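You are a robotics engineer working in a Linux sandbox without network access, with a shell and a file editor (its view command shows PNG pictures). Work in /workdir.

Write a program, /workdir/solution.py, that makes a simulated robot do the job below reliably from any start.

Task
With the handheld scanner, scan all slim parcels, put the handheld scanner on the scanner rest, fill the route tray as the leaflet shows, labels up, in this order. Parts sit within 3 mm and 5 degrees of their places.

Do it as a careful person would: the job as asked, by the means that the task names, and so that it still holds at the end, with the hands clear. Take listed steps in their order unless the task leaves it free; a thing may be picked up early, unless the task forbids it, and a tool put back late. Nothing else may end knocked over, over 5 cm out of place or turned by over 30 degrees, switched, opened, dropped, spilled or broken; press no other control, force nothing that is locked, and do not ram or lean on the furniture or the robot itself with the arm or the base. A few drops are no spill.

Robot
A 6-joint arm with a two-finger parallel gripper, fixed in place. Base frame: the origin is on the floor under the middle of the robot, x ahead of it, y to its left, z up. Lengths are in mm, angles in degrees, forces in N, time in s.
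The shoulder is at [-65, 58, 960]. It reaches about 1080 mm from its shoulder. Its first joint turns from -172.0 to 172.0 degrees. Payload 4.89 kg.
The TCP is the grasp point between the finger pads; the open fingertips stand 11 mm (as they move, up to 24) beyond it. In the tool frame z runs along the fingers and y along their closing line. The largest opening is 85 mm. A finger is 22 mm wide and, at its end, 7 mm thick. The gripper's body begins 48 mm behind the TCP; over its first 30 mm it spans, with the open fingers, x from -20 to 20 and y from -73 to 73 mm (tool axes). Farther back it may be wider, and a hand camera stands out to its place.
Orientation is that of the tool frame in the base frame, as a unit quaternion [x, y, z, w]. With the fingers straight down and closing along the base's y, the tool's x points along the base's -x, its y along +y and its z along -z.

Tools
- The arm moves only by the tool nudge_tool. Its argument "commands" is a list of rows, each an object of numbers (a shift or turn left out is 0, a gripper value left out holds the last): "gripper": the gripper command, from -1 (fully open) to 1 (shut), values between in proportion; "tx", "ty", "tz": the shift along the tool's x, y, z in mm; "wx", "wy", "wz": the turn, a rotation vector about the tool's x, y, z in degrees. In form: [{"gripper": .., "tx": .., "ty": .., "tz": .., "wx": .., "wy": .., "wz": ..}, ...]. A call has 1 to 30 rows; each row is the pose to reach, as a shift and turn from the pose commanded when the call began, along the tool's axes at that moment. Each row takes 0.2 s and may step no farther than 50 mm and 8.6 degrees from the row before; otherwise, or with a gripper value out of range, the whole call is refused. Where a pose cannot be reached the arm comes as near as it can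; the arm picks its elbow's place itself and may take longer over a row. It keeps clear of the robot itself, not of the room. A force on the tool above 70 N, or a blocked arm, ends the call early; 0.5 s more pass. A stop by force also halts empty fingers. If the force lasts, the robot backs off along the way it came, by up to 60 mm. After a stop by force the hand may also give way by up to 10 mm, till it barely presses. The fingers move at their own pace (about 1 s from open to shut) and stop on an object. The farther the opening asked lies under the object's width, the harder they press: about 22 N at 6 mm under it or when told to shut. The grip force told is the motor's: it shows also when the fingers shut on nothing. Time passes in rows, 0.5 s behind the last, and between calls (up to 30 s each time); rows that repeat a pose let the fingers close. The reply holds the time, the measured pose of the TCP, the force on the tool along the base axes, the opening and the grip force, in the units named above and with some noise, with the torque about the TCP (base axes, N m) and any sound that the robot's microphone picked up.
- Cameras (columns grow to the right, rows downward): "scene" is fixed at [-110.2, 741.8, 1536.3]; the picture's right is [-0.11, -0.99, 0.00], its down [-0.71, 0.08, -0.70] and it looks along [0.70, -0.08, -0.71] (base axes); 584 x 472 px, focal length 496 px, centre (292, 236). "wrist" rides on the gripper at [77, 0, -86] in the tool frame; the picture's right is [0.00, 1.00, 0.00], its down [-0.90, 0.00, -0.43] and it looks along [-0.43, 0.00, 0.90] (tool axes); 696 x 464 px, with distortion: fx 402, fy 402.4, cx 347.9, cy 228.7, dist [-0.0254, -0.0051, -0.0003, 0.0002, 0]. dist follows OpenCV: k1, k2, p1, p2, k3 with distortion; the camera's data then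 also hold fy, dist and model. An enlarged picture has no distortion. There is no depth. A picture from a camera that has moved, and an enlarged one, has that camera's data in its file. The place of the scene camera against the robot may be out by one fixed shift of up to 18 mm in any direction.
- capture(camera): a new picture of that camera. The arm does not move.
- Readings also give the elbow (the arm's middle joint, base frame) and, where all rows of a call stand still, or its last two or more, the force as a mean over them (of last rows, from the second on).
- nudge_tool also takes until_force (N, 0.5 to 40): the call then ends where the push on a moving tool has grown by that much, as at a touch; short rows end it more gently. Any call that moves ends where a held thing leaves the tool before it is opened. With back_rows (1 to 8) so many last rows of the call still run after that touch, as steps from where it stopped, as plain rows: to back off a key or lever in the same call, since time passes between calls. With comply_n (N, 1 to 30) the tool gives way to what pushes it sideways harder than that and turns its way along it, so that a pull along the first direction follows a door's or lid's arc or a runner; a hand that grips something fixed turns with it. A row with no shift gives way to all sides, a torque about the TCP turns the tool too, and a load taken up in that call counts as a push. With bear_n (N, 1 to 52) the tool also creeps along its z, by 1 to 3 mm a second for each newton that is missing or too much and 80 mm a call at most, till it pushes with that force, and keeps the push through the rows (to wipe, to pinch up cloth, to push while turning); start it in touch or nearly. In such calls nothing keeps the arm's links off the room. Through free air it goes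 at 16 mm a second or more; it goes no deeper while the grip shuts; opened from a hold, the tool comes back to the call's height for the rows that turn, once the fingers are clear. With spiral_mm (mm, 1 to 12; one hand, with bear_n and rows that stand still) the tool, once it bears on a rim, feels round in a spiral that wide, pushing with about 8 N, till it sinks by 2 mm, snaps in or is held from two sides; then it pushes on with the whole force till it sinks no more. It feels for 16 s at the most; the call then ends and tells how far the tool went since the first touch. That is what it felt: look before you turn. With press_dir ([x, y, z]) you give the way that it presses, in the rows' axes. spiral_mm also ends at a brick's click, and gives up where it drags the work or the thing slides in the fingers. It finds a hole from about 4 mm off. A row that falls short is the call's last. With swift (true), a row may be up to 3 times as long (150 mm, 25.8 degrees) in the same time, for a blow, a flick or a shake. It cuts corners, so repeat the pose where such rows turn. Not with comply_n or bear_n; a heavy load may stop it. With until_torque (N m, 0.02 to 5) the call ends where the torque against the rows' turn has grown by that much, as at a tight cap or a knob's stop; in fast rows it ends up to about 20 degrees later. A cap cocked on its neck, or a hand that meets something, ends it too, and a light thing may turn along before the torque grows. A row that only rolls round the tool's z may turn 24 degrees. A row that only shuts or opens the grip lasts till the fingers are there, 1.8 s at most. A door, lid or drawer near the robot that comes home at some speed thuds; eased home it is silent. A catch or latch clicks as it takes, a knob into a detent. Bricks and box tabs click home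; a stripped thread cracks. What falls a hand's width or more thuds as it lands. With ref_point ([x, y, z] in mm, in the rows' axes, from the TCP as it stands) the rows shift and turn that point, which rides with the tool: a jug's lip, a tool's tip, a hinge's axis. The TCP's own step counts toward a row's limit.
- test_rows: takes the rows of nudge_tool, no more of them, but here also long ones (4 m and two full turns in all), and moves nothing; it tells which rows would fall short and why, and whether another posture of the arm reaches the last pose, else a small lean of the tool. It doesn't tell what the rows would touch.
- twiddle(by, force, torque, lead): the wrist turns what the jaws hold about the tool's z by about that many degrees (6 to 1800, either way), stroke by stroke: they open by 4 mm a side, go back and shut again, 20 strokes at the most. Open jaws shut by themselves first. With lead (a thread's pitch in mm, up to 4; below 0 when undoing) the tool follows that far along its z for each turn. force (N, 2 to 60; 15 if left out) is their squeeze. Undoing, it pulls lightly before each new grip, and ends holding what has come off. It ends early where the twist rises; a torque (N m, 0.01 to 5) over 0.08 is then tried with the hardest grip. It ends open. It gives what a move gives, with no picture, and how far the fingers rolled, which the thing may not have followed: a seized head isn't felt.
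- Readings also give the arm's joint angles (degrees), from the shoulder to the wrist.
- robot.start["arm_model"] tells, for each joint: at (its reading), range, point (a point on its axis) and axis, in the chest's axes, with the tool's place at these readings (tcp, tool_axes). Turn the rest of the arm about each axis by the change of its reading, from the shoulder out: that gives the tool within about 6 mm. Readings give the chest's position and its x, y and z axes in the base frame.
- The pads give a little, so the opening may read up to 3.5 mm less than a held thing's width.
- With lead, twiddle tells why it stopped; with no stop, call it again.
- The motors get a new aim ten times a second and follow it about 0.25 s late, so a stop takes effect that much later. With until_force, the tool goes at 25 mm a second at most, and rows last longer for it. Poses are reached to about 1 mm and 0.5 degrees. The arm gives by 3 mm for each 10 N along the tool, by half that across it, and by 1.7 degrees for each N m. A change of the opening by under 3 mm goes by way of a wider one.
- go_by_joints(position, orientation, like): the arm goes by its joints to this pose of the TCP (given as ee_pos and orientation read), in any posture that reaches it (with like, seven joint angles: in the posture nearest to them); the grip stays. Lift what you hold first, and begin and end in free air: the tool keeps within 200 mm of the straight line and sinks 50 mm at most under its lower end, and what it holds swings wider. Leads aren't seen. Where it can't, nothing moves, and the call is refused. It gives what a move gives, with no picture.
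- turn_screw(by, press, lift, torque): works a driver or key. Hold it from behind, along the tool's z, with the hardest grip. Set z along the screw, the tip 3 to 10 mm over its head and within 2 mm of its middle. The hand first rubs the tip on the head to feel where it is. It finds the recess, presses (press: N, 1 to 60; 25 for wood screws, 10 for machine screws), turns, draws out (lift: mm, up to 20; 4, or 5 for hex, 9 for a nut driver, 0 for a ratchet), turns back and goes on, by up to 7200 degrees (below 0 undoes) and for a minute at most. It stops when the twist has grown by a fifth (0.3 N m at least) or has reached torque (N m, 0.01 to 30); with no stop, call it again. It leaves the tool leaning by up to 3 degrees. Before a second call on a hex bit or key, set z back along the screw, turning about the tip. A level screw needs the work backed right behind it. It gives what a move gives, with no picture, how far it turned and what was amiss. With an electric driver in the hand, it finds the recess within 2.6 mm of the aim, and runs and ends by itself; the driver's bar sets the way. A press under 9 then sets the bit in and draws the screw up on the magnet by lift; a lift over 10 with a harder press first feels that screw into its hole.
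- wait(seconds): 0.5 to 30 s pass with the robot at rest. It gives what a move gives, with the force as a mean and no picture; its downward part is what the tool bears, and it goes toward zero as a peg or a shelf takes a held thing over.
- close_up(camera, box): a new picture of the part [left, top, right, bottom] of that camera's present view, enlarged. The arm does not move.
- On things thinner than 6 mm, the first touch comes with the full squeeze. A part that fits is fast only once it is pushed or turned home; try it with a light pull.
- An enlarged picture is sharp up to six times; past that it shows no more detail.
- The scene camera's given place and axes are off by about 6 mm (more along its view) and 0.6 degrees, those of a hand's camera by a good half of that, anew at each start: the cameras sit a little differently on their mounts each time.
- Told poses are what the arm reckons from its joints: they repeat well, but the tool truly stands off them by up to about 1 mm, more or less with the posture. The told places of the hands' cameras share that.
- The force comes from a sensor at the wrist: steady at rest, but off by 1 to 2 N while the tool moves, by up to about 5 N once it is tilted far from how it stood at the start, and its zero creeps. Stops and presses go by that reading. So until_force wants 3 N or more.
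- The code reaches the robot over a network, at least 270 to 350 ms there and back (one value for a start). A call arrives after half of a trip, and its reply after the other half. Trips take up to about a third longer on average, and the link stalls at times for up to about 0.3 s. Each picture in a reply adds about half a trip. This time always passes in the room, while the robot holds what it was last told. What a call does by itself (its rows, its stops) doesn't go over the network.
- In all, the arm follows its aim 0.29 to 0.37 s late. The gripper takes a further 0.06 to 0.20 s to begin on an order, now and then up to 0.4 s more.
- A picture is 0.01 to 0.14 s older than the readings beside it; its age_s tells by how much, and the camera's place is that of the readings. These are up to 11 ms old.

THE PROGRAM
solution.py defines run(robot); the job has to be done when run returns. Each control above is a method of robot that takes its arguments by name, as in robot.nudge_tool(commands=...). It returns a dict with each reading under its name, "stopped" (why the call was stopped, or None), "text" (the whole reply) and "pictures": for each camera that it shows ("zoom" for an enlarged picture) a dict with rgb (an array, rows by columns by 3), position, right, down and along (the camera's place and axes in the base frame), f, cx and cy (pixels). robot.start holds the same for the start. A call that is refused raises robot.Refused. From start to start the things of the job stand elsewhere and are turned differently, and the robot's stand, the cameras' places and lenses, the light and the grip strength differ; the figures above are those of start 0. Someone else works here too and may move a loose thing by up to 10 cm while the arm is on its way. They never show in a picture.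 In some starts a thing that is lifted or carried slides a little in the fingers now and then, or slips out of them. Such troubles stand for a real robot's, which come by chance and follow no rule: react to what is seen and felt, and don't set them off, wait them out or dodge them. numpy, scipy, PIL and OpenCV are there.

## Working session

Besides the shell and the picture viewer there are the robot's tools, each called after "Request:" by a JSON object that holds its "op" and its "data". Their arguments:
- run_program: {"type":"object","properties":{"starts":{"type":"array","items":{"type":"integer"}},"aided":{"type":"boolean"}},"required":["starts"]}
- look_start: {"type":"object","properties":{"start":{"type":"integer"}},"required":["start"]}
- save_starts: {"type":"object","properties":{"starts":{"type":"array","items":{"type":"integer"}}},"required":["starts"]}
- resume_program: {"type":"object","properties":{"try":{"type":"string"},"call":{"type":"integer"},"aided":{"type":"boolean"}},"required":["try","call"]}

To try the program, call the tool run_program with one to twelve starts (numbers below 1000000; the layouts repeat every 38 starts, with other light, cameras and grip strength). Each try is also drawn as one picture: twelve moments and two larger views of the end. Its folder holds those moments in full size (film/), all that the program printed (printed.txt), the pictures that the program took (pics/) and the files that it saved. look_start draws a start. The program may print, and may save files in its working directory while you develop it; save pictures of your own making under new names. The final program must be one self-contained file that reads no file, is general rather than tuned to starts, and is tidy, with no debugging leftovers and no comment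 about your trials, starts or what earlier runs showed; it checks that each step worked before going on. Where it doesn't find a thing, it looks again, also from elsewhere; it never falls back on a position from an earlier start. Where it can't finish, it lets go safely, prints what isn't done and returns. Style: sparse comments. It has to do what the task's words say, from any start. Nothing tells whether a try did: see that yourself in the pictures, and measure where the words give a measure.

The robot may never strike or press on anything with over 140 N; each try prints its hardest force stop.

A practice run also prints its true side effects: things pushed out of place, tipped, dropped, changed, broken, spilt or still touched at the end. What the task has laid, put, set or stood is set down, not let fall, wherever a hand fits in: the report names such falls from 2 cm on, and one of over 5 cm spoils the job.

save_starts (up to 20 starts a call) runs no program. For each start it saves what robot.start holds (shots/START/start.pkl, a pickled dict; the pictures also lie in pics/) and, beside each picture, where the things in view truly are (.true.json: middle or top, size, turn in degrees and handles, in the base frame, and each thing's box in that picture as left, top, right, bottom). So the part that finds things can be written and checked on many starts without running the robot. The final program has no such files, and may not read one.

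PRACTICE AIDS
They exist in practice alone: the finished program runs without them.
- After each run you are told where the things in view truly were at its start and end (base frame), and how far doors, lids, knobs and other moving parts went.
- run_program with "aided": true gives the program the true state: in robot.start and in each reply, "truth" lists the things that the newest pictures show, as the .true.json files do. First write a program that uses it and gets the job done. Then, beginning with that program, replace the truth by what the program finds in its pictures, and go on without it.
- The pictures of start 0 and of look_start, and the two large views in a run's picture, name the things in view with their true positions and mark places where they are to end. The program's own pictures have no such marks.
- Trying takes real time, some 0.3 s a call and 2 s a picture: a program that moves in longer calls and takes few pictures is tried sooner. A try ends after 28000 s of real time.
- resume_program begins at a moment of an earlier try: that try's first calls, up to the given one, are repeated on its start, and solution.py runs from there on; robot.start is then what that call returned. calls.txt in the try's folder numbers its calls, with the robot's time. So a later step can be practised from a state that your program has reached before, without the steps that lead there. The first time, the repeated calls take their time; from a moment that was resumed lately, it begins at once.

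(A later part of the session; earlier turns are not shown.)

Request:
{"op": "run_program", "data": {"starts": [76,77,78,79,80,82,83,86,91,92,93,94], "aided": true}}

```text
start 76: the program ran to its end; ended at 771 s after 379 calls; force stops 0; side effects: none; picture: runs/043_start76/film.png
truly, at the start (base frame, mm): handheld scanner middle [883.0, 237.0, 820.0], turned -42.0 degrees; scanner rest top [883.0, 237.0, 810.0], turned -42.0 degrees; slim parcel middle [386.0, 708.0, 783.0], turned -46.0 degrees; slim parcel middle [415.0, 936.0, 780.0], turned -51.0 degrees; slim parcel middle [450.0, 765.0, 785.0], turned 129.0 degrees; slim parcel middle [285.0, 822.0, 781.0], turned -52.0 degrees; slim parcel middle [515.0, 821.0, 782.0], turned -47.0 degrees; slim parcel middle [350.0, 879.0, 784.0], turned 134.0 degrees; white divider middle [729.0, 291.0, 774.0], turned -42.0 degrees; white divider middle [756.0, 320.0, 774.0], turned -42.0 degrees; white divider middle [783.0, 350.0, 774.0], turned -42.0 degrees; white divider middle [810.0, 380.0, 774.0], turned -42.0 degrees; orange route card middle [836.0, 410.0, 796.0], turned -42.0 degrees
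truly, at the end (base frame, mm): handheld scanner middle [883.0, 238.0, 820.0], turned -42.0 degrees; scanner rest top [883.0, 237.0, 810.0], turned -42.0 degrees; slim parcel middle [386.0, 708.0, 783.0], turned -46.0 degrees; slim parcel middle [415.0, 936.0, 780.0], turned -51.0 degrees; slim parcel middle [450.0, 765.0, 785.0], turned 129.0 degrees; slim parcel middle [285.0, 822.0, 781.0], turned -52.0 degrees; slim parcel middle [515.0, 821.0, 782.0], turned -47.0 degrees; slim parcel middle [350.0, 879.0, 784.0], turned 134.0 degrees; white divider middle [608.0, 658.0, 771.0], turned -49.0 degrees; white divider middle [551.0, 608.0, 771.0], turned -49.0 degrees; white divider middle [702.0, 550.0, 771.0], turned -49.0 degrees; white divider middle [764.0, 393.0, 770.0], turned -61.0 degrees; orange route card middle [836.0, 409.0, 796.0], turned -42.0 degrees; blue route tray middle [630.0, 583.0, 768.0], turned -49.0 degrees; grey inbound tray middle [400.0, 822.0, 756.0], turned -49.0 degrees; long parcel middle [915.0, 585.0, 787.0], turned -7.0 degrees
truly, parts that move: front scan key slides from 0 (shut) to 1 (open) mm: -0 at the start, -0 to -0 on the way, -0 at the end; right scan key slides from 0 (shut) to 1 (open) mm: -0 at the start, -0 to 1.3 on the way, -0 at the end; left scan key slides from 0 (shut) to 1 (open) mm: -0 at the start, -0 to 1.3 on the way, -0 at the end; scanner power key slides from 0 (shut) to 1 (open) mm: -0 at the start, -0 to -0 on the way, -0 at the end
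[77] scanner: the arm stopped short (stopped in row 8: the held thing left the tool; the commanded pose is now the measured one)
[159] scanner: the arm stopped short (stopped in row 6: the held thing left the tool; the commanded pose is now the measured one)
[328] divider 4: the arm stopped short (stopped in row 10: the held thing left the tool; the commanded pose is now the measured one)
[338] divider 4: it is not where it was seen
[348] divider 4: it is not where it was seen
[354] divider 4: no grip is within reach
[360] divider 4: no grip is within reach
[366] divider 4: no grip is within reach
[372] divider 4: no grip is within reach
[378] divider 4: no grip is within reach
[378] Stopped: the divider 4 could not be put in its place. Not done: insert the dividers; insert the route card; put the parcels in the tray; check that the scanner is still on its rest.

start 77: the program ran to its end; ended at 900 s after 459 calls; force stops 0; side effects: none; picture: runs/043_start77/film.png
truly, at the start (base frame, mm): handheld scanner middle [805.0, 125.0, 820.0], turned -50.0 degrees; scanner rest top [805.0, 125.0, 810.0], turned -50.0 degrees; slim parcel middle [350.0, 602.0, 783.0], turned -46.0 degrees; slim parcel middle [379.0, 829.0, 780.0], turned -51.0 degrees; slim parcel middle [415.0, 658.0, 785.0], turned 129.0 degrees; slim parcel middle [250.0, 716.0, 781.0], turned -52.0 degrees; slim parcel middle [480.0, 715.0, 782.0], turned -47.0 degrees; slim parcel middle [315.0, 773.0, 784.0], turned 134.0 degrees; white divider middle [660.0, 199.0, 774.0], turned -50.0 degrees; white divider middle [691.0, 225.0, 774.0], turned -50.0 degrees; white divider middle [721.0, 251.0, 774.0], turned -50.0 degrees; white divider middle [752.0, 276.0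, 774.0], turned -50.0 degrees; orange route card middle [783.0, 302.0, 796.0], turned -50.0 degrees; blue route tray middle [594.0, 477.0, 768.0], turned -49.0 degrees; left scan key middle [790.0, 161.0, 820.0], slid to -0.0 (shut 0.0, open 1.0); wooden parts stand middle [760.0, 205.0, 780.0], turned -50.0 degrees
truly, at the end (base frame, mm): handheld scanner middle [805.0, 124.0, 820.0], turned -50.0 degrees; scanner rest top [804.0, 125.0, 810.0], turned -50.0 degrees; slim parcel middle [600.0, 577.0, 785.0], turned -49.0 degrees; slim parcel middle [543.0, 527.0, 782.0], turned -49.0 degrees; slim parcel middle [485.0, 477.0, 787.0], turned -49.0 degrees; slim parcel middle [694.0, 469.0, 783.0], turned -49.0 degrees; slim parcel middle [637.0, 419.0, 784.0], turned -49.0 degrees; slim parcel middle [580.0, 368.0, 786.0], turned -49.0 degrees; white divider middle [571.0, 552.0, 771.0], turned -49.0 degrees; white divider middle [514.0, 501.0, 771.0], turned -49.0 degrees; white divider middle [666.0, 443.0, 771.0], turned -49.0 degrees; white divider middle [610.0, 394.0, 771.0], turned -49.0 degrees; orange route card middle [682.0, 554.0, 800.0], turned -49.0 degrees; front scan key middle [760.0, 86.0, 829.0], slid to -0.0 (shut 0.0, open 1.0); left scan key middle [790.0, 161.0, 820.0], slid to -0.0 (shut 0.0, open 1.0); wooden parts stand middle [759.0, 204.0, 780.0], turned -50.0 degrees
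truly, parts that move: left scan key slides from 0 (shut) to 1 (open) mm: -0 at the start, -0 to 1.3 on the way, -0 at the end; front scan key slides from 0 (shut) to 1 (open) mm: -0 at the start, -0 to -0 on the way, -0 at the end; right scan key slides from 0 (shut) to 1 (open) mm: -0 at the start, -0 to 1.3 on the way, -0 at the end; scanner power key slides from 0 (shut) to 1 (open) mm: -0 at the start, -0 to -0 on the way, -0 at the end

start 78: the program ran to its end; ended at 938 s after 457 calls; force stops 0; side effects: none; picture: runs/043_start78/film.png
truly, at the start (base frame, mm): handheld scanner middle [889.0, 64.0, 820.0], turned -47.0 degrees; scanner rest top [889.0, 65.0, 810.0], turned -47.0 degrees; slim parcel middle [386.0, 567.0, 783.0], turned -46.0 degrees; slim parcel middle [414.0, 794.0, 780.0], turned -51.0 degrees; slim parcel middle [450.0, 623.0, 785.0], turned 129.0 degrees; slim parcel middle [285.0, 681.0, 781.0], turned -52.0 degrees; slim parcel middle [515.0, 680.0, 782.0], turned -47.0 degrees; slim parcel middle [350.0, 737.0, 784.0], turned 134.0 degrees; white divider middle [740.0, 130.0, 774.0], turned -47.0 degrees; white divider middle [769.0, 158.0, 774.0], turned -47.0 degrees; white divider middle [798.0, 185.0, 774.0], turned -47.0 degrees; white divider middle [827.0, 213.0, 774.0], turned -47.0 degrees; orange route card middle [856.0, 240.0, 796.0], turned -47.0 degrees; grey inbound tray middle [400.0, 680.0, 756.0], turned -49.0 degrees
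truly, at the end (base frame, mm): handheld scanner middle [889.0, 65.0, 820.0], turned -46.0 degrees; scanner rest top [889.0, 64.0, 810.0], turned -46.0 degrees; slim parcel middle [634.0, 542.0, 785.0], turned -49.0 degrees; slim parcel middle [578.0, 492.0, 782.0], turned -49.0 degrees; slim parcel middle [521.0, 441.0, 787.0], turned -49.0 degrees; slim parcel middle [730.0, 433.0, 783.0], turned -49.0 degrees; slim parcel middle [673.0, 382.0, 784.0], turned -49.0 degrees; slim parcel middle [616.0, 333.0, 786.0], turned -49.0 degrees; white divider middle [607.0, 516.0, 771.0], turned -49.0 degrees; white divider middle [549.0, 467.0, 771.0], turned -49.0 degrees; white divider middle [702.0, 409.0, 771.0], turned -49.0 degrees; white divider middle [643.0, 360.0, 771.0], turned -48.0 degrees; orange route card middle [716.0, 518.0, 799.0], turned -49.0 degrees; front scan key middle [846.0, 24.0, 829.0], slid to -0.0 (shut 0.0, open 1.0); left scan key middle [872.0, 100.0, 820.0], slid to -0.0 (shut 0.0, open 1.0); wooden parts stand middle [839.0, 141.0, 780.0], turned -46.0 degrees
truly, parts that move: front scan key slides from 0 (shut) to 1 (open) mm: -0 at the start, -0 to -0 on the way, -0 at the end; left scan key slides from 0 (shut) to 1 (open) mm: -0 at the start, -0 to 1.3 on the way, -0 at the end; right scan key slides from 0 (shut) to 1 (open) mm: -0 at the start, -0 to 1.3 on the way, -0 at the end; scanner power key slides from 0 (shut) to 1 (open) mm: -0 at the start, -0 to -0 on the way, -0 at the end

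start 79: the program ran to its end; ended at 961 s after 468 calls; force stops 0; side effects: none; picture: runs/043_start79/film.png
truly, at the start (base frame, mm): handheld scanner middle [862.0, 167.0, 820.0], turned -47.0 degrees; scanner rest top [862.0, 168.0, 810.0], turned -47.0 degrees; slim parcel middle [386.0, 637.0, 783.0], turned -46.0 degrees; slim parcel middle [414.0, 865.0, 780.0], turned -51.0 degrees; slim parcel middle [450.0, 694.0, 785.0], turned 129.0 degrees; slim parcel middle [285.0, 751.0, 781.0], turned -52.0 degrees; slim parcel middle [515.0, 751.0, 782.0], turned -47.0 degrees; slim parcel middle [350.0, 808.0, 784.0], turned 134.0 degrees; white divider middle [714.0, 235.0, 774.0], turned -47.0 degrees; white divider middle [744.0, 263.0, 774.0], turned -47.0 degrees; white divider middle [773.0, 290.0, 774.0], turned -47.0 degrees; white divider middle [803.0, 317.0, 774.0], turned -47.0 degrees; orange route card middle [832.0, 344.0, 796.0], turned -47.0 degrees
truly, at the end (base frame, mm): handheld scanner middle [863.0, 169.0, 820.0], turned -48.0 degrees; scanner rest top [863.0, 168.0, 810.0], turned -47.0 degrees; slim parcel middle [636.0, 614.0, 785.0], turned -49.0 degrees; slim parcel middle [578.0, 563.0, 782.0], turned -49.0 degrees; slim parcel middle [522.0, 513.0, 787.0], turned -49.0 degrees; slim parcel middle [730.0, 506.0, 783.0], turned -48.0 degrees; slim parcel middle [673.0, 456.0, 784.0], turned -49.0 degrees; slim parcel middle [616.0, 405.0, 786.0], turned -49.0 degrees; white divider middle [607.0, 588.0, 771.0], turned -49.0 degrees; white divider middle [549.0, 539.0, 771.0], turned -49.0 degrees; white divider middle [701.0, 481.0, 771.0], turned -49.0 degrees; white divider middle [645.0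, 430.0, 771.0], turned -49.0 degrees; orange route card middle [715.0, 588.0, 799.0], turned -49.0 degrees; front scan key middle [820.0, 129.0, 829.0], slid to -0.0 (shut 0.0, open 1.0); left scan key middle [847.0, 205.0, 820.0], slid to -0.0 (shut 0.0, open 1.0); right scan key middle [897.0, 150.0, 820.0], slid to -0.0 (shut 0.0, open 1.0)
truly, parts that move: front scan key slides from 0 (shut) to 1 (open) mm: -0 at the start, -0 to -0 on the way, -0 at the end; right scan key slides from 0 (shut) to 1 (open) mm: -0 at the start, -0 to 1.2 on the way, -0 at the end; left scan key slides from 0 (shut) to 1 (open) mm: -0 at the start, -0 to 1.2 on the way, -0 at the end; scanner power key slides from 0 (shut) to 1 (open) mm: -0 at the start, -0 to -0 on the way, -0 at the end

start 80: the program ran to its end; ended at 972 s after 479 calls; force stops 0; side effects: none; picture: runs/043_start80/film.png
truly, at the start (base frame, mm): handheld scanner middle [860.0, 146.0, 820.0], turned -47.0 degrees; scanner rest top [860.0, 146.0, 810.0], turned -47.0 degrees; slim parcel middle [386.0, 637.0, 783.0], turned -46.0 degrees; slim parcel middle [414.0, 865.0, 780.0], turned -51.0 degrees; slim parcel middle [450.0, 694.0, 785.0], turned 129.0 degrees; slim parcel middle [285.0, 751.0, 781.0], turned -52.0 degrees; slim parcel middle [515.0, 751.0, 782.0], turned -47.0 degrees; slim parcel middle [350.0, 808.0, 784.0], turned 134.0 degrees; white divider middle [711.0, 213.0, 774.0], turned -47.0 degrees; white divider middle [740.0, 240.0, 774.0], turned -47.0 degrees; white divider middle [769.0, 267.0, 774.0], turned -47.0 degrees; white divider middle [799.0, 295.0, 774.0], turned -47.0 degrees; orange route card middle [828.0, 322.0, 796.0], turned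 -47.0 degrees; front scan key middle [817.0, 106.0, 829.0], slid to -0.0 (shut 0.0, open 1.0); wooden parts stand middle [811.0, 224.0, 780.0], turned -47.0 degrees
truly, at the end (base frame, mm): handheld scanner middle [859.0, 148.0, 820.0], turned -47.0 degrees; scanner rest top [860.0, 146.0, 810.0], turned -47.0 degrees; slim parcel middle [636.0, 614.0, 785.0], turned -49.0 degrees; slim parcel middle [579.0, 563.0, 782.0], turned -49.0 degrees; slim parcel middle [521.0, 513.0, 787.0], turned -49.0 degrees; slim parcel middle [731.0, 505.0, 783.0], turned -49.0 degrees; slim parcel middle [674.0, 455.0, 784.0], turned -49.0 degrees; slim parcel middle [616.0, 404.0, 786.0], turned -49.0 degrees; white divider middle [607.0, 588.0, 771.0], turned -49.0 degrees; white divider middle [550.0, 538.0, 771.0], turned -49.0 degrees; white divider middle [702.0, 479.0, 771.0], turned -49.0 degrees; white divider middle [644.0, 430.0, 771.0], turned -49.0 degrees; orange route card middle [718.0, 589.0, 800.0], turned -49.0 degrees; front scan key middle [816.0, 107.0, 829.0], slid to -0.0 (shut 0.0, open 1.0); left scan key middle [842.0, 183.0, 820.0], slid to -0.0 (shut 0.0, open 1.0); wooden parts stand middle [810.0, 223.0, 780.0], turned -47.0 degrees
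truly, parts that move: front scan key slides from 0 (shut) to 1 (open) mm: -0 at the start, -0 to -0 on the way, -0 at the end; left scan key slides from 0 (shut) to 1 (open) mm: -0 at the start, -0 to 1.2 on the way, -0 at the end; right scan key slides from 0 (shut) to 1 (open) mm: -0 at the start, -0 to 1.2 on the way, -0 at the end; scanner power key slides from 0 (shut) to 1 (open) mm: -0 at the start, -0 to -0 on the way, -0 at the end
[451] parcel M-05: the fingers did not get round it

start 82: the program ran to its end; ended at 892 s after 471 calls; force stops 0; side effects: none; picture: runs/043_start82/film.png
truly, at the start (base frame, mm): handheld scanner middle [885.0, 37.0, 820.0], turned -55.0 degrees; scanner rest top [885.0, 38.0, 810.0], turned -55.0 degrees; slim parcel middle [386.0, 566.0, 783.0], turned -46.0 degrees; slim parcel middle [415.0, 794.0, 780.0], turned -51.0 degrees; slim parcel middle [450.0, 623.0, 785.0], turned 129.0 degrees; slim parcel middle [285.0, 681.0, 781.0], turned -52.0 degrees; slim parcel middle [515.0, 680.0, 782.0], turned -47.0 degrees; slim parcel middle [350.0, 737.0, 784.0], turned 134.0 degrees; white divider middle [747.0, 123.0, 774.0], turned -55.0 degrees; white divider middle [779.0, 147.0, 774.0], turned -55.0 degrees; white divider middle [812.0, 170.0, 774.0], turned -55.0 degrees; white divider middle [844.0, 193.0, 774.0], turned -55.0 degrees; orange route card middle [877.0, 216.0, 796.0], turned -55.0 degrees; blue route tray middle [630.0, 441.0, 768.0], turned -49.0 degrees
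truly, at the end (base frame, mm): handheld scanner middle [885.0, 38.0, 820.0], turned -55.0 degrees; scanner rest top [885.0, 38.0, 810.0], turned -55.0 degrees; slim parcel middle [635.0, 543.0, 785.0], turned -49.0 degrees; slim parcel middle [578.0, 493.0, 782.0], turned -49.0 degrees; slim parcel middle [521.0, 442.0, 787.0], turned -48.0 degrees; slim parcel middle [731.0, 435.0, 783.0], turned -49.0 degrees; slim parcel middle [674.0, 384.0, 784.0], turned -49.0 degrees; slim parcel middle [616.0, 334.0, 786.0], turned -48.0 degrees; white divider middle [606.0, 518.0, 771.0], turned -49.0 degrees; white divider middle [702.0, 409.0, 771.0], turned -49.0 degrees; white divider middle [644.0, 359.0, 771.0], turned -48.0 degrees; orange route card middle [716.0, 518.0, 799.0], turned -49.0 degrees; front scan key middle [837.0, 4.0, 829.0], slid to -0.0 (shut 0.0, open 1.0); left scan key middle [874.0, 75.0, 820.0], slid to -0.0 (shut 0.0, open 1.0); right scan key middle [917.0, 14.0, 820.0], slid to -0.0 (shut 0.0, open 1.0); wooden parts stand middle [847.0, 121.0, 780.0], turned -55.0 degrees
truly, parts that move: front scan key slides from 0 (shut) to 1 (open) mm: -0 at the start, -0 to -0 on the way, -0 at the end; right scan key slides from 0 (shut) to 1 (open) mm: -0 at the start, -0 to 1.3 on the way, -0 at the end; left scan key slides from 0 (shut) to 1 (open) mm: -0 at the start, -0 to 1.3 on the way, -0 at the end; scanner power key slides from 0 (shut) to 1 (open) mm: -0 at the start, -0 to -0 on the way, -0 at the end

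start 83: the program ran to its end; ended at 940 s after 461 calls; force stops 0; side effects: none; picture: runs/043_start83/film.png
truly, at the start (base frame, mm): handheld scanner middle [883.0, 95.0, 820.0], turned -59.0 degrees; scanner rest top [883.0, 95.0, 810.0], turned -59.0 degrees; slim parcel middle [421.0, 602.0, 783.0], turned -46.0 degrees; slim parcel middle [450.0, 829.0, 780.0], turned -51.0 degrees; slim parcel middle [486.0, 658.0, 785.0], turned 129.0 degrees; slim parcel middle [321.0, 716.0, 781.0], turned -52.0 degrees; slim parcel middle [550.0, 715.0, 782.0], turned -47.0 degrees; slim parcel middle [385.0, 773.0, 784.0], turned 134.0 degrees; white divider middle [752.0, 191.0, 774.0], turned -59.0 degrees; white divider middle [786.0, 211.0, 774.0], turned -59.0 degrees; white divider middle [820.0, 232.0, 774.0], turned -59.0 degrees; white divider middle [854.0, 253.0, 774.0], turned -59.0 degrees; orange route card middle [889.0, 274.0, 796.0], turned -59.0 degrees
truly, at the end (base frame, mm): handheld scanner middle [883.0, 95.0, 820.0], turned -59.0 degrees; scanner rest top [883.0, 95.0, 810.0], turned -59.0 degrees; slim parcel middle [671.0, 577.0, 785.0], turned -49.0 degrees; slim parcel middle [613.0, 527.0, 782.0], turned -49.0 degrees; slim parcel middle [556.0, 477.0, 787.0], turned -49.0 degrees; slim parcel middle [765.0, 469.0, 783.0], turned -49.0 degrees; slim parcel middle [708.0, 419.0, 784.0], turned -49.0 degrees; slim parcel middle [651.0, 369.0, 786.0], turned -49.0 degrees; white divider middle [642.0, 552.0, 771.0], turned -48.0 degrees; white divider middle [585.0, 502.0, 771.0], turned -49.0 degrees; white divider middle [737.0, 444.0, 771.0], turned -48.0 degrees; white divider middle [679.0, 394.0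, 771.0], turned -49.0 degrees; orange route card middle [751.0, 553.0, 799.0], turned -49.0 degrees; front scan key middle [833.0, 64.0, 829.0], slid to -0.0 (shut 0.0, open 1.0); left scan key middle [874.0, 133.0, 820.0], slid to -0.0 (shut 0.0, open 1.0); wooden parts stand middle [851.0, 181.0, 780.0], turned -59.0 degrees
truly, parts that move: front scan key slides from 0 (shut) to 1 (open) mm: -0 at the start, -0 to -0 on the way, -0 at the end; left scan key slides from 0 (shut) to 1 (open) mm: -0 at the start, -0 to 1.3 on the way, -0 at the end; right scan key slides from 0 (shut) to 1 (open) mm: -0 at the start, -0 to 1.3 on the way, -0 at the end; scanner power key slides from 0 (shut) to 1 (open) mm: -0 at the start, -0 to -0 on the way, -0 at the end

start 86: the program ran to its end; ended at 968 s after 494 calls; force stops 0; side effects: none; picture: runs/043_start86/film.png
truly, at the start (base frame, mm): handheld scanner middle [895.0, 185.0, 820.0], turned -48.0 degrees; scanner rest top [895.0, 186.0, 810.0], turned -48.0 degrees; slim parcel middle [421.0, 672.0, 783.0], turned -46.0 degrees; slim parcel middle [450.0, 900.0, 780.0], turned -51.0 degrees; slim parcel middle [486.0, 729.0, 785.0], turned 129.0 degrees; slim parcel middle [321.0, 787.0, 781.0], turned -52.0 degrees; slim parcel middle [550.0, 786.0, 782.0], turned -47.0 degrees; slim parcel middle [385.0, 843.0, 784.0], turned 134.0 degrees; white divider middle [747.0, 254.0, 774.0], turned -48.0 degrees; white divider middle [777.0, 281.0, 774.0], turned -48.0 degrees; white divider middle [807.0, 308.0, 774.0], turned -48.0 degrees; white divider middle [836.0, 335.0, 774.0], turned -48.0 degrees; orange route card middle [866.0, 362.0, 796.0], turned -48.0 degrees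; blue route tray middle [665.0, 547.0, 768.0], turned -49.0 degrees; front scan key middle [851.0, 146.0, 829.0], slid to -0.0 (shut 0.0, open 1.0); left scan key middle [879.0, 221.0, 820.0], slid to -0.0 (shut 0.0, open 1.0)
truly, at the end (base frame, mm): handheld scanner middle [895.0, 186.0, 820.0], turned -48.0 degrees; scanner rest top [895.0, 185.0, 810.0], turned -48.0 degrees; slim parcel middle [670.0, 647.0, 785.0], turned -49.0 degrees; slim parcel middle [613.0, 597.0, 782.0], turned -49.0 degrees; slim parcel middle [556.0, 547.0, 787.0], turned -49.0 degrees; slim parcel middle [766.0, 540.0, 783.0], turned -48.0 degrees; slim parcel middle [709.0, 489.0, 784.0], turned -49.0 degrees; slim parcel middle [652.0, 439.0, 786.0], turned -49.0 degrees; white divider middle [642.0, 623.0, 771.0], turned -49.0 degrees; white divider middle [585.0, 572.0, 771.0], turned -49.0 degrees; white divider middle [737.0, 515.0, 771.0], turned -49.0 degrees; white divider middle [679.0, 465.0, 771.0], turned -49.0 degrees; orange route card middle [750.0, 623.0, 799.0], turned -49.0 degrees; front scan key middle [851.0, 146.0, 829.0], slid to -0.0 (shut 0.0, open 1.0); left scan key middle [879.0, 221.0, 820.0], slid to -0.0 (shut 0.0, open 1.0); wooden parts stand middle [847.0, 263.0, 780.0], turned -48.0 degrees
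truly, parts that move: front scan key slides from 0 (shut) to 1 (open) mm: -0 at the start, -0 to -0 on the way, -0 at the end; left scan key slides from 0 (shut) to 1 (open) mm: -0 at the start, -0 to 1.3 on the way, -0 at the end; right scan key slides from 0 (shut) to 1 (open) mm: -0 at the start, -0 to 1.3 on the way, -0 at the end; scanner power key slides from 0 (shut) to 1 (open) mm: -0 at the start, -0 to -0 on the way, -0 at the end

start 91: the program ran to its end; ended at 1020 s after 499 calls; force stops 0; side effects: none; picture: runs/043_start91/film.png
truly, at the start (base frame, mm): handheld scanner middle [921.0, 121.0, 820.0], turned -54.0 degrees; scanner rest top [921.0, 122.0, 810.0], turned -54.0 degrees; slim parcel middle [456.0, 637.0, 783.0], turned -46.0 degrees; slim parcel middle [485.0, 865.0, 780.0], turned -51.0 degrees; slim parcel middle [521.0, 694.0, 785.0], turned 129.0 degrees; slim parcel middle [356.0, 751.0, 781.0], turned -52.0 degrees; slim parcel middle [586.0, 751.0, 782.0], turned -47.0 degrees; slim parcel middle [421.0, 808.0, 784.0], turned 134.0 degrees; white divider middle [782.0, 206.0, 774.0], turned -54.0 degrees; white divider middle [814.0, 229.0, 774.0], turned -54.0 degrees; white divider middle [846.0, 253.0, 774.0], turned -54.0 degrees; white divider middle [879.0, 276.0, 774.0], turned -54.0 degrees; orange route card middle [911.0, 300.0, 796.0], turned -54.0 degrees; grey inbound tray middle [471.0, 751.0, 756.0], turned -49.0 degrees
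truly, at the end (base frame, mm): handheld scanner middle [920.0, 122.0, 820.0], turned -54.0 degrees; scanner rest top [921.0, 122.0, 810.0], turned -54.0 degrees; slim parcel middle [707.0, 614.0, 785.0], turned -49.0 degrees; slim parcel middle [649.0, 562.0, 782.0], turned -49.0 degrees; slim parcel middle [593.0, 512.0, 787.0], turned -49.0 degrees; slim parcel middle [800.0, 506.0, 783.0], turned -49.0 degrees; slim parcel middle [743.0, 454.0, 784.0], turned 131.0 degrees; slim parcel middle [688.0, 405.0, 786.0], turned -49.0 degrees; white divider middle [678.0, 587.0, 771.0], turned -49.0 degrees; white divider middle [621.0, 537.0, 771.0], turned -49.0 degrees; white divider middle [773.0, 480.0, 771.0], turned -49.0 degrees; white divider middle [715.0, 429.0, 771.0], turned -49.0 degrees; orange route card middle [786.0, 587.0, 799.0], turned -49.0 degrees; front scan key middle [873.0, 87.0, 829.0], slid to -0.0 (shut 0.0, open 1.0); left scan key middle [908.0, 159.0, 820.0], slid to -0.0 (shut 0.0, open 1.0); wooden parts stand middle [882.0, 204.0, 780.0], turned -54.0 degrees
truly, parts that move: front scan key slides from 0 (shut) to 1 (open) mm: -0 at the start, -0 to -0 on the way, -0 at the end; left scan key slides from 0 (shut) to 1 (open) mm: -0 at the start, -0 to 1.3 on the way, -0 at the end; right scan key slides from 0 (shut) to 1 (open) mm: -0 at the start, -0 to 1.3 on the way, -0 at the end; scanner power key slides from 0 (shut) to 1 (open) mm: -0 at the start, -0 to -0 on the way, -0 at the end

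start 92: the program ran to its end; ended at 1331 s after 625 calls; force stops 0; side effects: none; picture: runs/043_start92/film.png
truly, at the start (base frame, mm): handheld scanner middle [792.0, 72.0, 820.0], turned -49.0 degrees; scanner rest top [792.0, 72.0, 810.0], turned -49.0 degrees; slim parcel middle [315.0, 566.0, 783.0], turned -46.0 degrees; slim parcel middle [344.0, 794.0, 780.0], turned -51.0 degrees; slim parcel middle [380.0, 623.0, 785.0], turned 129.0 degrees; slim parcel middle [233.0, 682.0, 781.0], turned 138.0 degrees; slim parcel middle [444.0, 680.0, 782.0], turned -47.0 degrees; slim parcel middle [279.0, 737.0, 784.0], turned 134.0 degrees; white divider middle [645.0, 143.0, 774.0], turned -49.0 degrees; white divider middle [675.0, 170.0, 774.0], turned -49.0 degrees; white divider middle [705.0, 196.0, 774.0], turned -49.0 degrees; white divider middle [735.0, 223.0, 774.0], turned -49.0 degrees; orange route card middle [765.0, 249.0, 796.0], turned -49.0 degrees; grey inbound tray middle [330.0, 680.0, 756.0], turned -49.0 degrees
truly, at the end (base frame, mm): handheld scanner middle [793.0, 75.0, 820.0], turned -49.0 degrees; scanner rest top [793.0, 73.0, 810.0], turned -49.0 degrees; slim parcel middle [565.0, 543.0, 785.0], turned -49.0 degrees; slim parcel middle [508.0, 492.0, 782.0], turned -49.0 degrees; slim parcel middle [451.0, 442.0, 787.0], turned -49.0 degrees; slim parcel middle [659.0, 436.0, 783.0], turned -49.0 degrees; slim parcel middle [602.0, 386.0, 784.0], turned -49.0 degrees; slim parcel middle [545.0, 335.0, 786.0], turned -49.0 degrees; white divider middle [535.0, 517.0, 771.0], turned -49.0 degrees; white divider middle [479.0, 468.0, 771.0], turned -49.0 degrees; white divider middle [630.0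, 409.0, 771.0], turned -49.0 degrees; white divider middle [574.0, 359.0, 771.0], turned -49.0 degrees; orange route card middle [646.0, 519.0, 799.0], turned -49.0 degrees; front scan key middle [749.0, 36.0, 829.0], slid to -0.0 (shut 0.0, open 1.0); left scan key middle [778.0, 111.0, 820.0], slid to -0.0 (shut 0.0, open 1.0); wooden parts stand middle [747.0, 153.0, 780.0], turned -49.0 degrees
truly, parts that move: front scan key slides from 0 (shut) to 1 (open) mm: -0 at the start, -0 to -0 on the way, -0 at the end; left scan key slides from 0 (shut) to 1 (open) mm: -0 at the start, -0 to 1.3 on the way, -0 at the end; right scan key slides from 0 (shut) to 1 (open) mm: -0 at the start, -0 to 1.3 on the way, -0 at the end; scanner power key slides from 0 (shut) to 1 (open) mm: -0 at the start, -0 to -0 on the way, -0 at the end
[175] scanner: the arm stopped short (stopped in row 8: the held thing left the tool; the commanded pose is now the measured one)
[358] divider 4: it met something on the way down
[413] divider 4: it met something on the way down

start 93: the program ran to its end; ended at 997 s after 483 calls; force stops 0; side effects: none; picture: runs/043_start93/film.png
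truly, at the start (base frame, mm): handheld scanner middle [805.0, 118.0, 820.0], turned -49.0 degrees; scanner rest top [805.0, 119.0, 810.0], turned -49.0 degrees; slim parcel middle [350.0, 602.0, 783.0], turned -46.0 degrees; slim parcel middle [379.0, 829.0, 780.0], turned -51.0 degrees; slim parcel middle [415.0, 658.0, 785.0], turned 129.0 degrees; slim parcel middle [250.0, 716.0, 781.0], turned -52.0 degrees; slim parcel middle [480.0, 715.0, 782.0], turned -47.0 degrees; slim parcel middle [315.0, 773.0, 784.0], turned 134.0 degrees; white divider middle [660.0, 191.0, 774.0], turned -49.0 degrees; white divider middle [690.0, 217.0, 774.0], turned -49.0 degrees; white divider middle [720.0, 243.0, 774.0], turned -49.0 degrees; white divider middle [751.0, 269.0, 774.0], turned -49.0 degrees; orange route card middle [781.0, 296.0, 796.0], turned -49.0 degrees; grey inbound tray middle [365.0, 716.0, 756.0], turned -49.0 degrees
truly, at the end (base frame, mm): handheld scanner middle [806.0, 119.0, 820.0], turned -49.0 degrees; scanner rest top [806.0, 119.0, 810.0], turned -49.0 degrees; slim parcel middle [600.0, 578.0, 785.0], turned -49.0 degrees; slim parcel middle [543.0, 528.0, 782.0], turned -49.0 degrees; slim parcel middle [487.0, 477.0, 787.0], turned -49.0 degrees; slim parcel middle [695.0, 470.0, 783.0], turned -48.0 degrees; slim parcel middle [638.0, 420.0, 784.0], turned -49.0 degrees; slim parcel middle [582.0, 369.0, 786.0], turned -49.0 degrees; white divider middle [571.0, 553.0, 771.0], turned -48.0 degrees; white divider middle [515.0, 502.0, 771.0], turned -48.0 degrees; white divider middle [667.0, 445.0, 771.0], turned -49.0 degrees; white divider middle [608.0, 394.0, 771.0], turned -49.0 degrees; orange route card middle [681.0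, 552.0, 800.0], turned -49.0 degrees; front scan key middle [761.0, 80.0, 829.0], slid to -0.0 (shut 0.0, open 1.0); left scan key middle [790.0, 155.0, 820.0], slid to -0.0 (shut 0.0, open 1.0); wooden parts stand middle [760.0, 198.0, 780.0], turned -49.0 degrees
truly, parts that move: front scan key slides from 0 (shut) to 1 (open) mm: -0 at the start, -0 to -0 on the way, -0 at the end; left scan key slides from 0 (shut) to 1 (open) mm: -0 at the start, -0 to 1.3 on the way, -0 at the end; right scan key slides from 0 (shut) to 1 (open) mm: -0 at the start, -0 to 1.3 on the way, -0 at the end; scanner power key slides from 0 (shut) to 1 (open) mm: -0 at the start, -0 to -0 on the way, -0 at the end
[237] divider 2: the arm stopped short (stopped in row 7: the held thing left the tool; the commanded pose is now the measured one)
[389] parcel K-14: the arm stopped short (stopped in row 8: the held thing left the tool; the commanded pose is now the measured one)

start 94: the program ran to its end; ended at 921 s after 468 calls; force stops 0; side effects: none; picture: runs/043_start94/film.png
truly, at the start (base frame, mm): handheld scanner middle [805.0, 114.0, 820.0], turned -50.0 degrees; scanner rest top [805.0, 114.0, 810.0], turned -50.0 degrees; slim parcel middle [350.0, 602.0, 783.0], turned -46.0 degrees; slim parcel middle [379.0, 829.0, 780.0], turned -51.0 degrees; slim parcel middle [415.0, 658.0, 785.0], turned 129.0 degrees; slim parcel middle [250.0, 716.0, 781.0], turned -52.0 degrees; slim parcel middle [480.0, 715.0, 782.0], turned -47.0 degrees; slim parcel middle [315.0, 773.0, 784.0], turned 134.0 degrees; white divider middle [660.0, 188.0, 774.0], turned -50.0 degrees; white divider middle [691.0, 214.0, 774.0], turned -50.0 degrees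; white divider middle [721.0, 240.0, 774.0], turned -50.0 degrees; white divider middle [752.0, 266.0, 774.0], turned -50.0 degrees; orange route card middle [782.0, 291.0, 796.0], turned -50.0 degrees; front scan key middle [760.0, 76.0, 829.0], slid to -0.0 (shut 0.0, open 1.0); left scan key middle [790.0, 150.0, 820.0], slid to -0.0 (shut 0.0, open 1.0); wooden parts stand middle [760.0, 194.0, 780.0], turned -50.0 degrees
truly, at the end (base frame, mm): handheld scanner middle [804.0, 115.0, 820.0], turned -50.0 degrees; scanner rest top [805.0, 114.0, 810.0], turned -50.0 degrees; slim parcel middle [601.0, 578.0, 785.0], turned -49.0 degrees; slim parcel middle [544.0, 527.0, 782.0], turned -49.0 degrees; slim parcel middle [486.0, 477.0, 787.0], turned -49.0 degrees; slim parcel middle [695.0, 469.0, 783.0], turned -48.0 degrees; slim parcel middle [638.0, 419.0, 784.0], turned -49.0 degrees; slim parcel middle [581.0, 369.0, 786.0], turned -49.0 degrees; white divider middle [571.0, 552.0, 771.0], turned -49.0 degrees; white divider middle [514.0, 502.0, 771.0], turned -49.0 degrees; white divider middle [666.0, 444.0, 771.0], turned -49.0 degrees; white divider middle [610.0, 394.0, 771.0], turned -49.0 degrees; orange route card middle [682.0, 552.0, 799.0], turned -49.0 degrees; front scan key middle [759.0, 77.0, 829.0], slid to -0.0 (shut 0.0, open 1.0); left scan key middle [789.0, 151.0, 820.0], slid to -0.0 (shut 0.0, open 1.0); wooden parts stand middle [760.0, 194.0, 780.0], turned -50.0 degrees
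truly, parts that move: front scan key slides from 0 (shut) to 1 (open) mm: -0 at the start, -0 to -0 on the way, -0 at the end; left scan key slides from 0 (shut) to 1 (open) mm: -0 at the start, -0 to 1.2 on the way, -0 at the end; right scan key slides from 0 (shut) to 1 (open) mm: -0 at the start, -0 to 1.2 on the way, -0 at the end; scanner power key slides from 0 (shut) to 1 (open) mm: -0 at the start, -0 to -0 on the way, -0 at the end
[438] parcel M-05: the fingers did not get round it
```

```bash
cd /workdir; ./lg 043_start76 318 356 | cut -c1-200; echo; grep "M-18" runs/043_start91/log.txt | cut -c1-170 | tail -12
```

```text
 [318] feel step 5.0 left [ 0.17 -0.35 -0.03] F=[ 0.3 -1.5 -0.1] w=14.7
 [319] track stand ok d=[ 0.83 -0.03 0. 0. 0. -0.13] share=0.83 n=158 at [828.21 308.79 758. -41.97]
 [319] track divider 4 ok d=[ 0.09 0.05 -0.02 0. 0. 0.05] share=1.00 n=50 at [810.45 378.63 788.68 -41.93]
 [323] feel step 5.0 left [ 0.47 -0.44 -0.41] F=[ 0.2 -1.1 0.2] w=14.7
 [324] track divider 4 ok d=[ 0.09 0.51 0. 0. 0. -0. ] share=1.00 n=50 at [810.85 378.95 788.68 -41.93]
 [325] shut w=3.9 f=35.4
 [327] track divider 4 ok d=[-0. 0.73 0. -0. 0. -0. ] share=1.00 n=30 at [810.17 379.28 848.87 -41.86]
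 [328 t=661] STOP row 10: the held thing left the tool; the F=[-1.3 -0.6 -0.9] at [658.2 498.9 882.3] w=0.0
!! divider 4: the arm stopped short (row 10: the held thing left the tool; the commanded pose is now the measured one)
 [329] shut w=0.0 f=31.2
 [334] two divider 4 True share=0.69 n=146 score=131 mid [657.39 607.89 768.02] yaw -139 up [-0.04 -0.02 1. ] flat False
 [334 t=673] choose: divider 4 grip [28.64 0. 11.73] z [ 0.34 -0. -0.94] x 0.9 place [ 72. -38. 30. 0. 0. 0.]
 [337] feel step 5.0 left [ 0.92 -1.05 -0.04] F=[-2. 0.6 0.1] w=15.2
 [338] track route tray ok d=[ 0.39 -0.35 0. 0. -0. 0.04] share=0.59 n=333 at [626.1 578.6 756. -48.7]
!! divider 4: it is not where it was seen
 [340] track route tray ok d=[-0.64 0.23 0. 0. -0. -0. ] share=0.93 n=610 at [625.85 579.23 756. -48.7 ]
 [344] two divider 4 True share=0.79 n=167 score=157 mid [663.4 611.74 765.62] yaw -138 up [-0.07 -0.02 1. ] flat False
 [344 t=695] choose: divider 4 grip [28.64 0. 11.73] z [ 0.34 -0. -0.94] x 0.9 place [ 72. -38. 30. 0. 0. 0.]
 [347] feel step 5.0 left [ 0.03 -0.31 0.31] F=[-1.6 0.8 0.3] w=15.2
 [348] track route tray ok d=[ 0.62 -0.08 0. 0. -0. -0.04] share=0.65 n=338 at [626.2 578.71 756. -48.74]
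!! divider 4: it is not where it was seen
 [350] track route tray ok d=[-0.65 0. 0. 0. -0. 0.08] share=0.92 n=597 at [625.77 579.21 756. -48.66]
 [354] two divider 4 True share=0.93 n=171 score=166 mid [654.29 603.56 792.3 ] yaw -139 up [ 0.07 -0.01 1. ] flat False
!! divider 4: no grip is within reach
 [356] track route tray ok d=[ 0.2 0.22 0. 0. -0. -0.03] share=0.92 n=630 at [626.07 579.2 756. -48.69]

    [484] track parcel M-18 ok d=[-0.12 -1.66  6.4   0.   -0.    0.15] share=1.00 n=128 at [741.91 452.34 816.4  -48.64]
  [484 t=981] choose: parcel M-18 grip [-0.   -1.45  2.7 ] z [ 0.    0.07 -1.  ] x -1.0 place [ 72.   0.  56.   0.   0. 180.]
    [487] track parcel M-18 ok d=[-0.1  -1.4  -3.14  0.    0.   -0.14] share=1.00 n=128 at [743.68 453.45 813.26 131.36]
  [487 t=990] sits: parcel M-18 False [   0.23   -0.96    1.26   -0.     -0.   -179.99]
  [487 t=990] sits: parcel M-18 True [-0.23  0.96  1.26  0.    0.    0.01]
    [489] track parcel M-18 ok d=[0.37 0.36 0.   0.   0.   0.07] share=1.00 n=128 at [742.63 453.33 813.26 131.31]
  [489 t=996] sits: parcel M-18 False [  -0.14   -1.32    1.26   -0.     -0.   -179.92]
    [493] track parcel M-18 ok d=[-0.14 -1.62  6.88  0.   -0.    0.07] share=1.00 n=128 at [741.86 452.25 816.88 -48.7 ]
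  [493 t=1004] choose: parcel M-18 grip [ 0.   -1.45  2.7 ] z [-0.    0.07 -1.  ] x 1.0 place [ 72.   0.  56.   0.   0. 180.]
    [496] track parcel M-18 ok d=[-0.59 -1.71 -4.2   0.    0.    0.04] share=1.00 n=128 at [743.29 453.53 812.68 131.39]
  [496 t=1012] sits: parcel M-18 False [   0.68   -0.87    0.68   -0.     -0.   -179.89]
  [496 t=1012] sits: parcel M-18 True [-0.68  0.87  0.68  0.    0.    0.11]
```

```bash
cd /workdir && ./lg 043_start92 300 460 | grep -v "feel step 5.0\|feel step 4" | cut -c1-170 | head -90
```

```text
 [303] track stand ok d=[-0.09 0.27 0. 0. -0. -0.01] share=1.00 n=223 at [744.68 152.4 758. -48.8 ]
 [303] track divider 3 ok d=[ 0.14 -0.11 -0.55 0. -0. -0.03] share=1.00 n=50 at [705.17 197.37 788.15 -48.83]
 [306] track divider 3 ok d=[-0.1 0.04 0. 0. -0. 0. ] share=1.00 n=42 at [705.14 197.47 788.15 -48.83]
 [307] shut w=4.1 f=33.6
 [309] track divider 3 ok d=[ 0. 0.49 0. -0. -0. 0. ] share=1.00 n=20 at [705.36 197.28 848.32 -48.53]
 [312] track divider 3 ok d=[-0. -0.01 0. -0. 0. -0. ] share=1.00 n=19 at [629.61 409.95 846.1 -48.53]
 [312] track route tray ok d=[-0.64 0.58 0. 0. -0. 0. ] share=0.84 n=259 at [554.56 439.65 756. -48.89]
 [317] feel step 1.0 left [0.3 0.18 0.36] F=[-0.3 0.1 1.2] w=4.1
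 [318 t=656] STOP row 14: touch F=[-0.1 0.3 1.9] at [635.3 403.9 796.7] w=4.1
 [318] feel step 2.0 left [ 0.2 -0.52 29.06] F=[-0.1 0.3 1.9] w=4.1
 [321] track route tray ok d=[ 0.27 0.18 0. 0. -0. 0.01] share=0.78 n=280 at [554.88 439.56 756. -48.88]
 [321] track divider 3 ok d=[-0.53 -0.51 -0.71 0. -0. -0.25] share=1.00 n=50 at [630.12 410.38 785.29 -49.14]
 [321 t=660] sits: divider 3 True [-0.53 -0.51 -0.71 0. -0. -0.25]
 [321 t=660] choose: divider 4 grip [-41.02 0. 11.33] z [ 0.57 -0. -0.82] x 0.8 place [ 72. -38. 30. 0. 0. 0.]
 [326] track stand ok d=[ 1.29 0.37 0. 0. -0. 0.05] share=0.94 n=181 at [745.81 151.68 758. -48.75]
 [326] track divider 4 ok d=[ 0.12 -0.1 -0.17 0. -0. -0.01] share=1.00 n=50 at [736.33 223.01 788.53 -48.77]
 [329] track divider 4 ok d=[ 0.2 0.04 0. 0. -0. 0.09] share=1.00 n=50 at [736.49 222.89 788.53 -48.67]
 [330] shut w=4.1 f=34.1
 [332] track divider 4 ok d=[-0. -0.82 0. 0. 0. 0. ] share=1.00 n=30 at [737.11 222.77 848.02 -48.82]
 [335] track divider 4 ok d=[ 0. -0.08 0. 0. -0. -0. ] share=0.93 n=25 at [574.2 360.44 846.21 -48.83]
 [335] track route tray ok d=[ 1.69 0.59 0. 0. -0. -0.02] share=0.76 n=271 at [556.44 438.68 756. -48.9 ]
 [338 t=698] STOP row 10: touch F=[-0.3 -0.9 0.3] at [548.2 391. 825.1] w=4.1
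 [338] feel step 1.0 left [-0.27 -0.37 7.36] F=[-0.3 -0.9 0.3] w=4.1
 [341 t=704] STOP row 10: touch F=[-0.9 -1.5 -0.1] at [549.2 390.3 824.5] w=4.1
 [341] feel step 1.0 left [-0.06 -0.17 6.76] F=[-0.9 -1.5 -0.1] w=4.1
 [344 t=710] STOP row 11: touch F=[-0.3 -1.3 0.6] at [547.2 392. 825.1] w=4.1
 [344] feel step 1.0 left [-0.48 -0.28 7.36] F=[-0.3 -1.3 0.6] w=4.1
 [347 t=717] STOP row 11: touch F=[-1. -1.6 0.9] at [548.8 391.7 825. ] w=4.1
 [347] feel step 1.0 left [-0.35 -0.27 7.26] F=[-1. -1.6 0.9] w=4.1
 [350 t=723] STOP row 10: touch F=[-0.4 -1.3 0.6] at [547.9 390.8 824.9] w=4.1
 [350] feel step 1.0 left [0.11 0.02 7.16] F=[-0.4 -1.3 0.6] w=4.1
 [353 t=729] STOP row 11: touch F=[-0.5 -1.5 0.5] at [550.3 389.2 824.6] w=4.1
 [353] feel step 1.0 left [ 0.25 -0.36 6.86] F=[-0.5 -1.5 0.5] w=4.1
 [356 t=735] STOP row 10: touch F=[ 0.2 -0.9 0.4] at [546.8 394.1 825.4] w=4.1
 [356] feel step 1.0 left [-0.09 0.92 7.66] F=[ 0.2 -0.9 0.4] w=4.1
!! divider 4: it met something on the way down
 [359] shut w=4.1 f=33.9
 [366 t=759] STOP row 12: touch F=[-0.6 -0.7 -0.3] at [709.2 254.8 802.5] w=4.1
 [366] feel step 2.0 left [-0.39 -0.08 32.24] F=[-0.6 -0.7 -0.3] w=4.1
 [367 t=761] STOP row 6: touch F=[-0.5 -1.5 1.3] at [709.4 255.2 801.5] w=4.1
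 [367] feel step 2.0 left [-0.19 0.32 31.24] F=[-0.5 -1.5 1.3] w=4.1
 [371] track stand ok d=[-0.98 1.39 0. 0. -0. -0.15] share=1.00 n=357 at [746.21 153.34 758. -49.05]
 [375] two divider 4 True share=1.00 n=139 score=139 mid [736.84 225.21 773.36] yaw -49 up [0. 0.02 1. ] flat False
 [375 t=778] choose: divider 4 grip [-41.02 0. 11.33] z [ 0.57 -0. -0.82] x 0.8 place [ 72. -38. 30. 0. 0. 0.]
 [379] track stand ok d=[ 1.09 -0.38 0. 0. -0. 0.05] share=0.86 n=161 at [746.64 152.27 758. -49. ]
 [379] track divider 4 ok d=[-0.24 0.15 -0.02 0. 0. 0.14] share=1.00 n=50 at [736.94 224.25 788.34 -48.97]
 [384] track divider 4 ok d=[ 0.17 0.2 0. -0. 0. 0.09] share=1.00 n=50 at [737.2 224.25 788.34 -48.88]
 [385] shut w=4.1 f=34.1
 [387] track divider 4 ok d=[-0. -0.8 0. 0. -0. -0. ] share=1.00 n=30 at [737.51 224.24 848.07 -49.15]
 [390] track divider 4 ok d=[-0. 0.03 -0. 0. -0. -0. ] share=1.00 n=30 at [576.47 360.94 845.81 -49. ]
 [390] track route tray ok d=[-0.58 0.1 0. 0. -0. -0.07] share=0.93 n=277 at [556.13 439.18 756. -48.97]
 [393 t=816] STOP row 11: touch F=[-0.1 -0.7 0.9] at [548.4 391.4 825.5] w=4.1
 [393] feel step 1.0 left [ 0.24 -0.22 7.79] F=[-0.1 -0.7 0.9] w=4.1
 [396 t=822] STOP row 10: touch F=[-0.8 -1.4 -0.2] at [548.1 390.3 824.2] w=4.1
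 [396] feel step 1.0 left [-0.85 -0.41 6.49] F=[-0.8 -1.4 -0.2] w=4.1
 [399 t=828] STOP row 9: touch F=[ 0. -1.3 0.2] at [547.7 392.9 826.4] w=4.1
 [399] feel step 1.0 left [0.33 0.38 8.69] F=[ 0. -1.3 0.2] w=4.1
 [402 t=834] STOP row 10: touch F=[-0.4 -0.9 0.5] at [549. 392.4 825.6] w=4.1
 [402] feel step 1.0 left [0.16 0.19 7.89] F=[-0.4 -0.9 0.5] w=4.1
 [405 t=840] STOP row 10: touch F=[-0.5 -0.7 0.7] at [547.4 390.9 826.1] w=4.1
 [405] feel step 1.0 left [-0.08 -0.13 8.39] F=[-0.5 -0.7 0.7] w=4.1
 [408 t=847] STOP row 9: touch F=[-0.2 -1.1 0.5] at [550. 389.8 825.9] w=4.1
 [408] feel step 1.0 left [ 0.27 -0.01 8.19] F=[-0.2 -1.1 0.5] w=4.1
 [411 t=853] STOP row 9: touch F=[ 0. -1. 0.3] at [546.6 393.6 826.2] w=4.1
 [411] feel step 1.0 left [0.02 0.17 8.49] F=[ 0. -1. 0.3] w=4.1
!! divider 4: it met something on the way down
 [414] shut w=4.1 f=34.3
 [421 t=877] STOP row 14: touch F=[-0.3 -0.6 0.2] at [710.7 255.6 799.9] w=4.1
 [421] feel step 2.0 left [ 0.05 -0.55 29.91] F=[-0.3 -0.6 0.2] w=4.1
 [425] track stand ok d=[-1.13 1.69 0. 0. -0. -0.49] share=1.00 n=357 at [747.17 154.23 758. -49.46]
 [429] two divider 4 True share=1.00 n=139 score=139 mid [738.29 226.63 772.77] yaw -50 up [0. 0.02 1. ] flat False
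 [429 t=893] choose: divider 4 grip [-41.02 0. 11.33] z [ 0.57 -0. -0.82] x 0.8 place [ 72. -38. 30. 0. 0. 0.]
 [433] track stand ok d=[ 1.22 -0.39 0. 0. -0. 0.03] share=0.90 n=166 at [747.67 153.05 758. -49.43]
 [433] track divider 4 ok d=[-0.23 0.08 0.68 -0. 0. 0.15] share=1.00 n=50 at [738.38 225.52 788.45 -49.4 ]
 [436] track divider 4 ok d=[ 0.13 -0.12 0. 0. 0. 0.05] share=1.00 n=50 at [738.38 225.35 788.45 -49.35]
 [437] shut w=4.1 f=33.6
 [439] track divider 4 ok d=[-0. -0.82 0. -0. -0. -0. ] share=1.00 n=30 at [739.38 225.44 849.15 -49.4 ]
 [442] track divider 4 ok d=[ 0. 0.05 -0. -0. 0. -0. ] share=1.00 n=30 at [576.18 361.19 847.12 -48.78]
 [442] track route tray ok d=[ 0.45 0.15 0. 0. -0. 0.09] share=0.84 n=275 at [556.54 438.94 756. -48.88]
 [445 t=929] STOP row 9: touch F=[-0.6 -0.4 0.8] at [548.5 391.8 825.1] w=4.1
 [445] feel step 1.0 left [0.2 0.02 8.21] F=[-0.6 -0.4 0.8] w=4.1
 [448 t=936] STOP row 11: touch F=[-1. -1.3 -0.3] at [547.9 390.3 822.2] w=4.1
 [448] feel step 1.0 left [-1.19 -0.58 5.31] F=[-1. -1.3 -0.3] w=4.1
 [451 t=942] STOP row 10: touch F=[ 0.1 -1. 0.5] at [548.4 393. 825.3] w=4.1
 [451] feel step 1.0 left [0.89 0.31 8.41] F=[ 0.1 -1. 0.5] w=4.1
 [454 t=948] STOP row 9: touch F=[-1.1 -1. 0.5] at [549.2 392.8 825.2] w=4.1
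 [454] feel step 1.0 left [0.22 0.43 8.31] F=[-1.1 -1. 0.5] w=4.1
 [457] feel step 1.0 left [-0.52 -0.59 -0.09] F=[-0.7 -1.4 -0.1] w=4.1
 [458 t=959] STOP row 13: touch F=[-0.9 -1.4 0.4] at [547.1 390.7 796.1] w=4.1
 [458] feel step 2.0 left [-0.52 -0.49 29.21] F=[-0.9 -1.4 0.4] w=4.1
```

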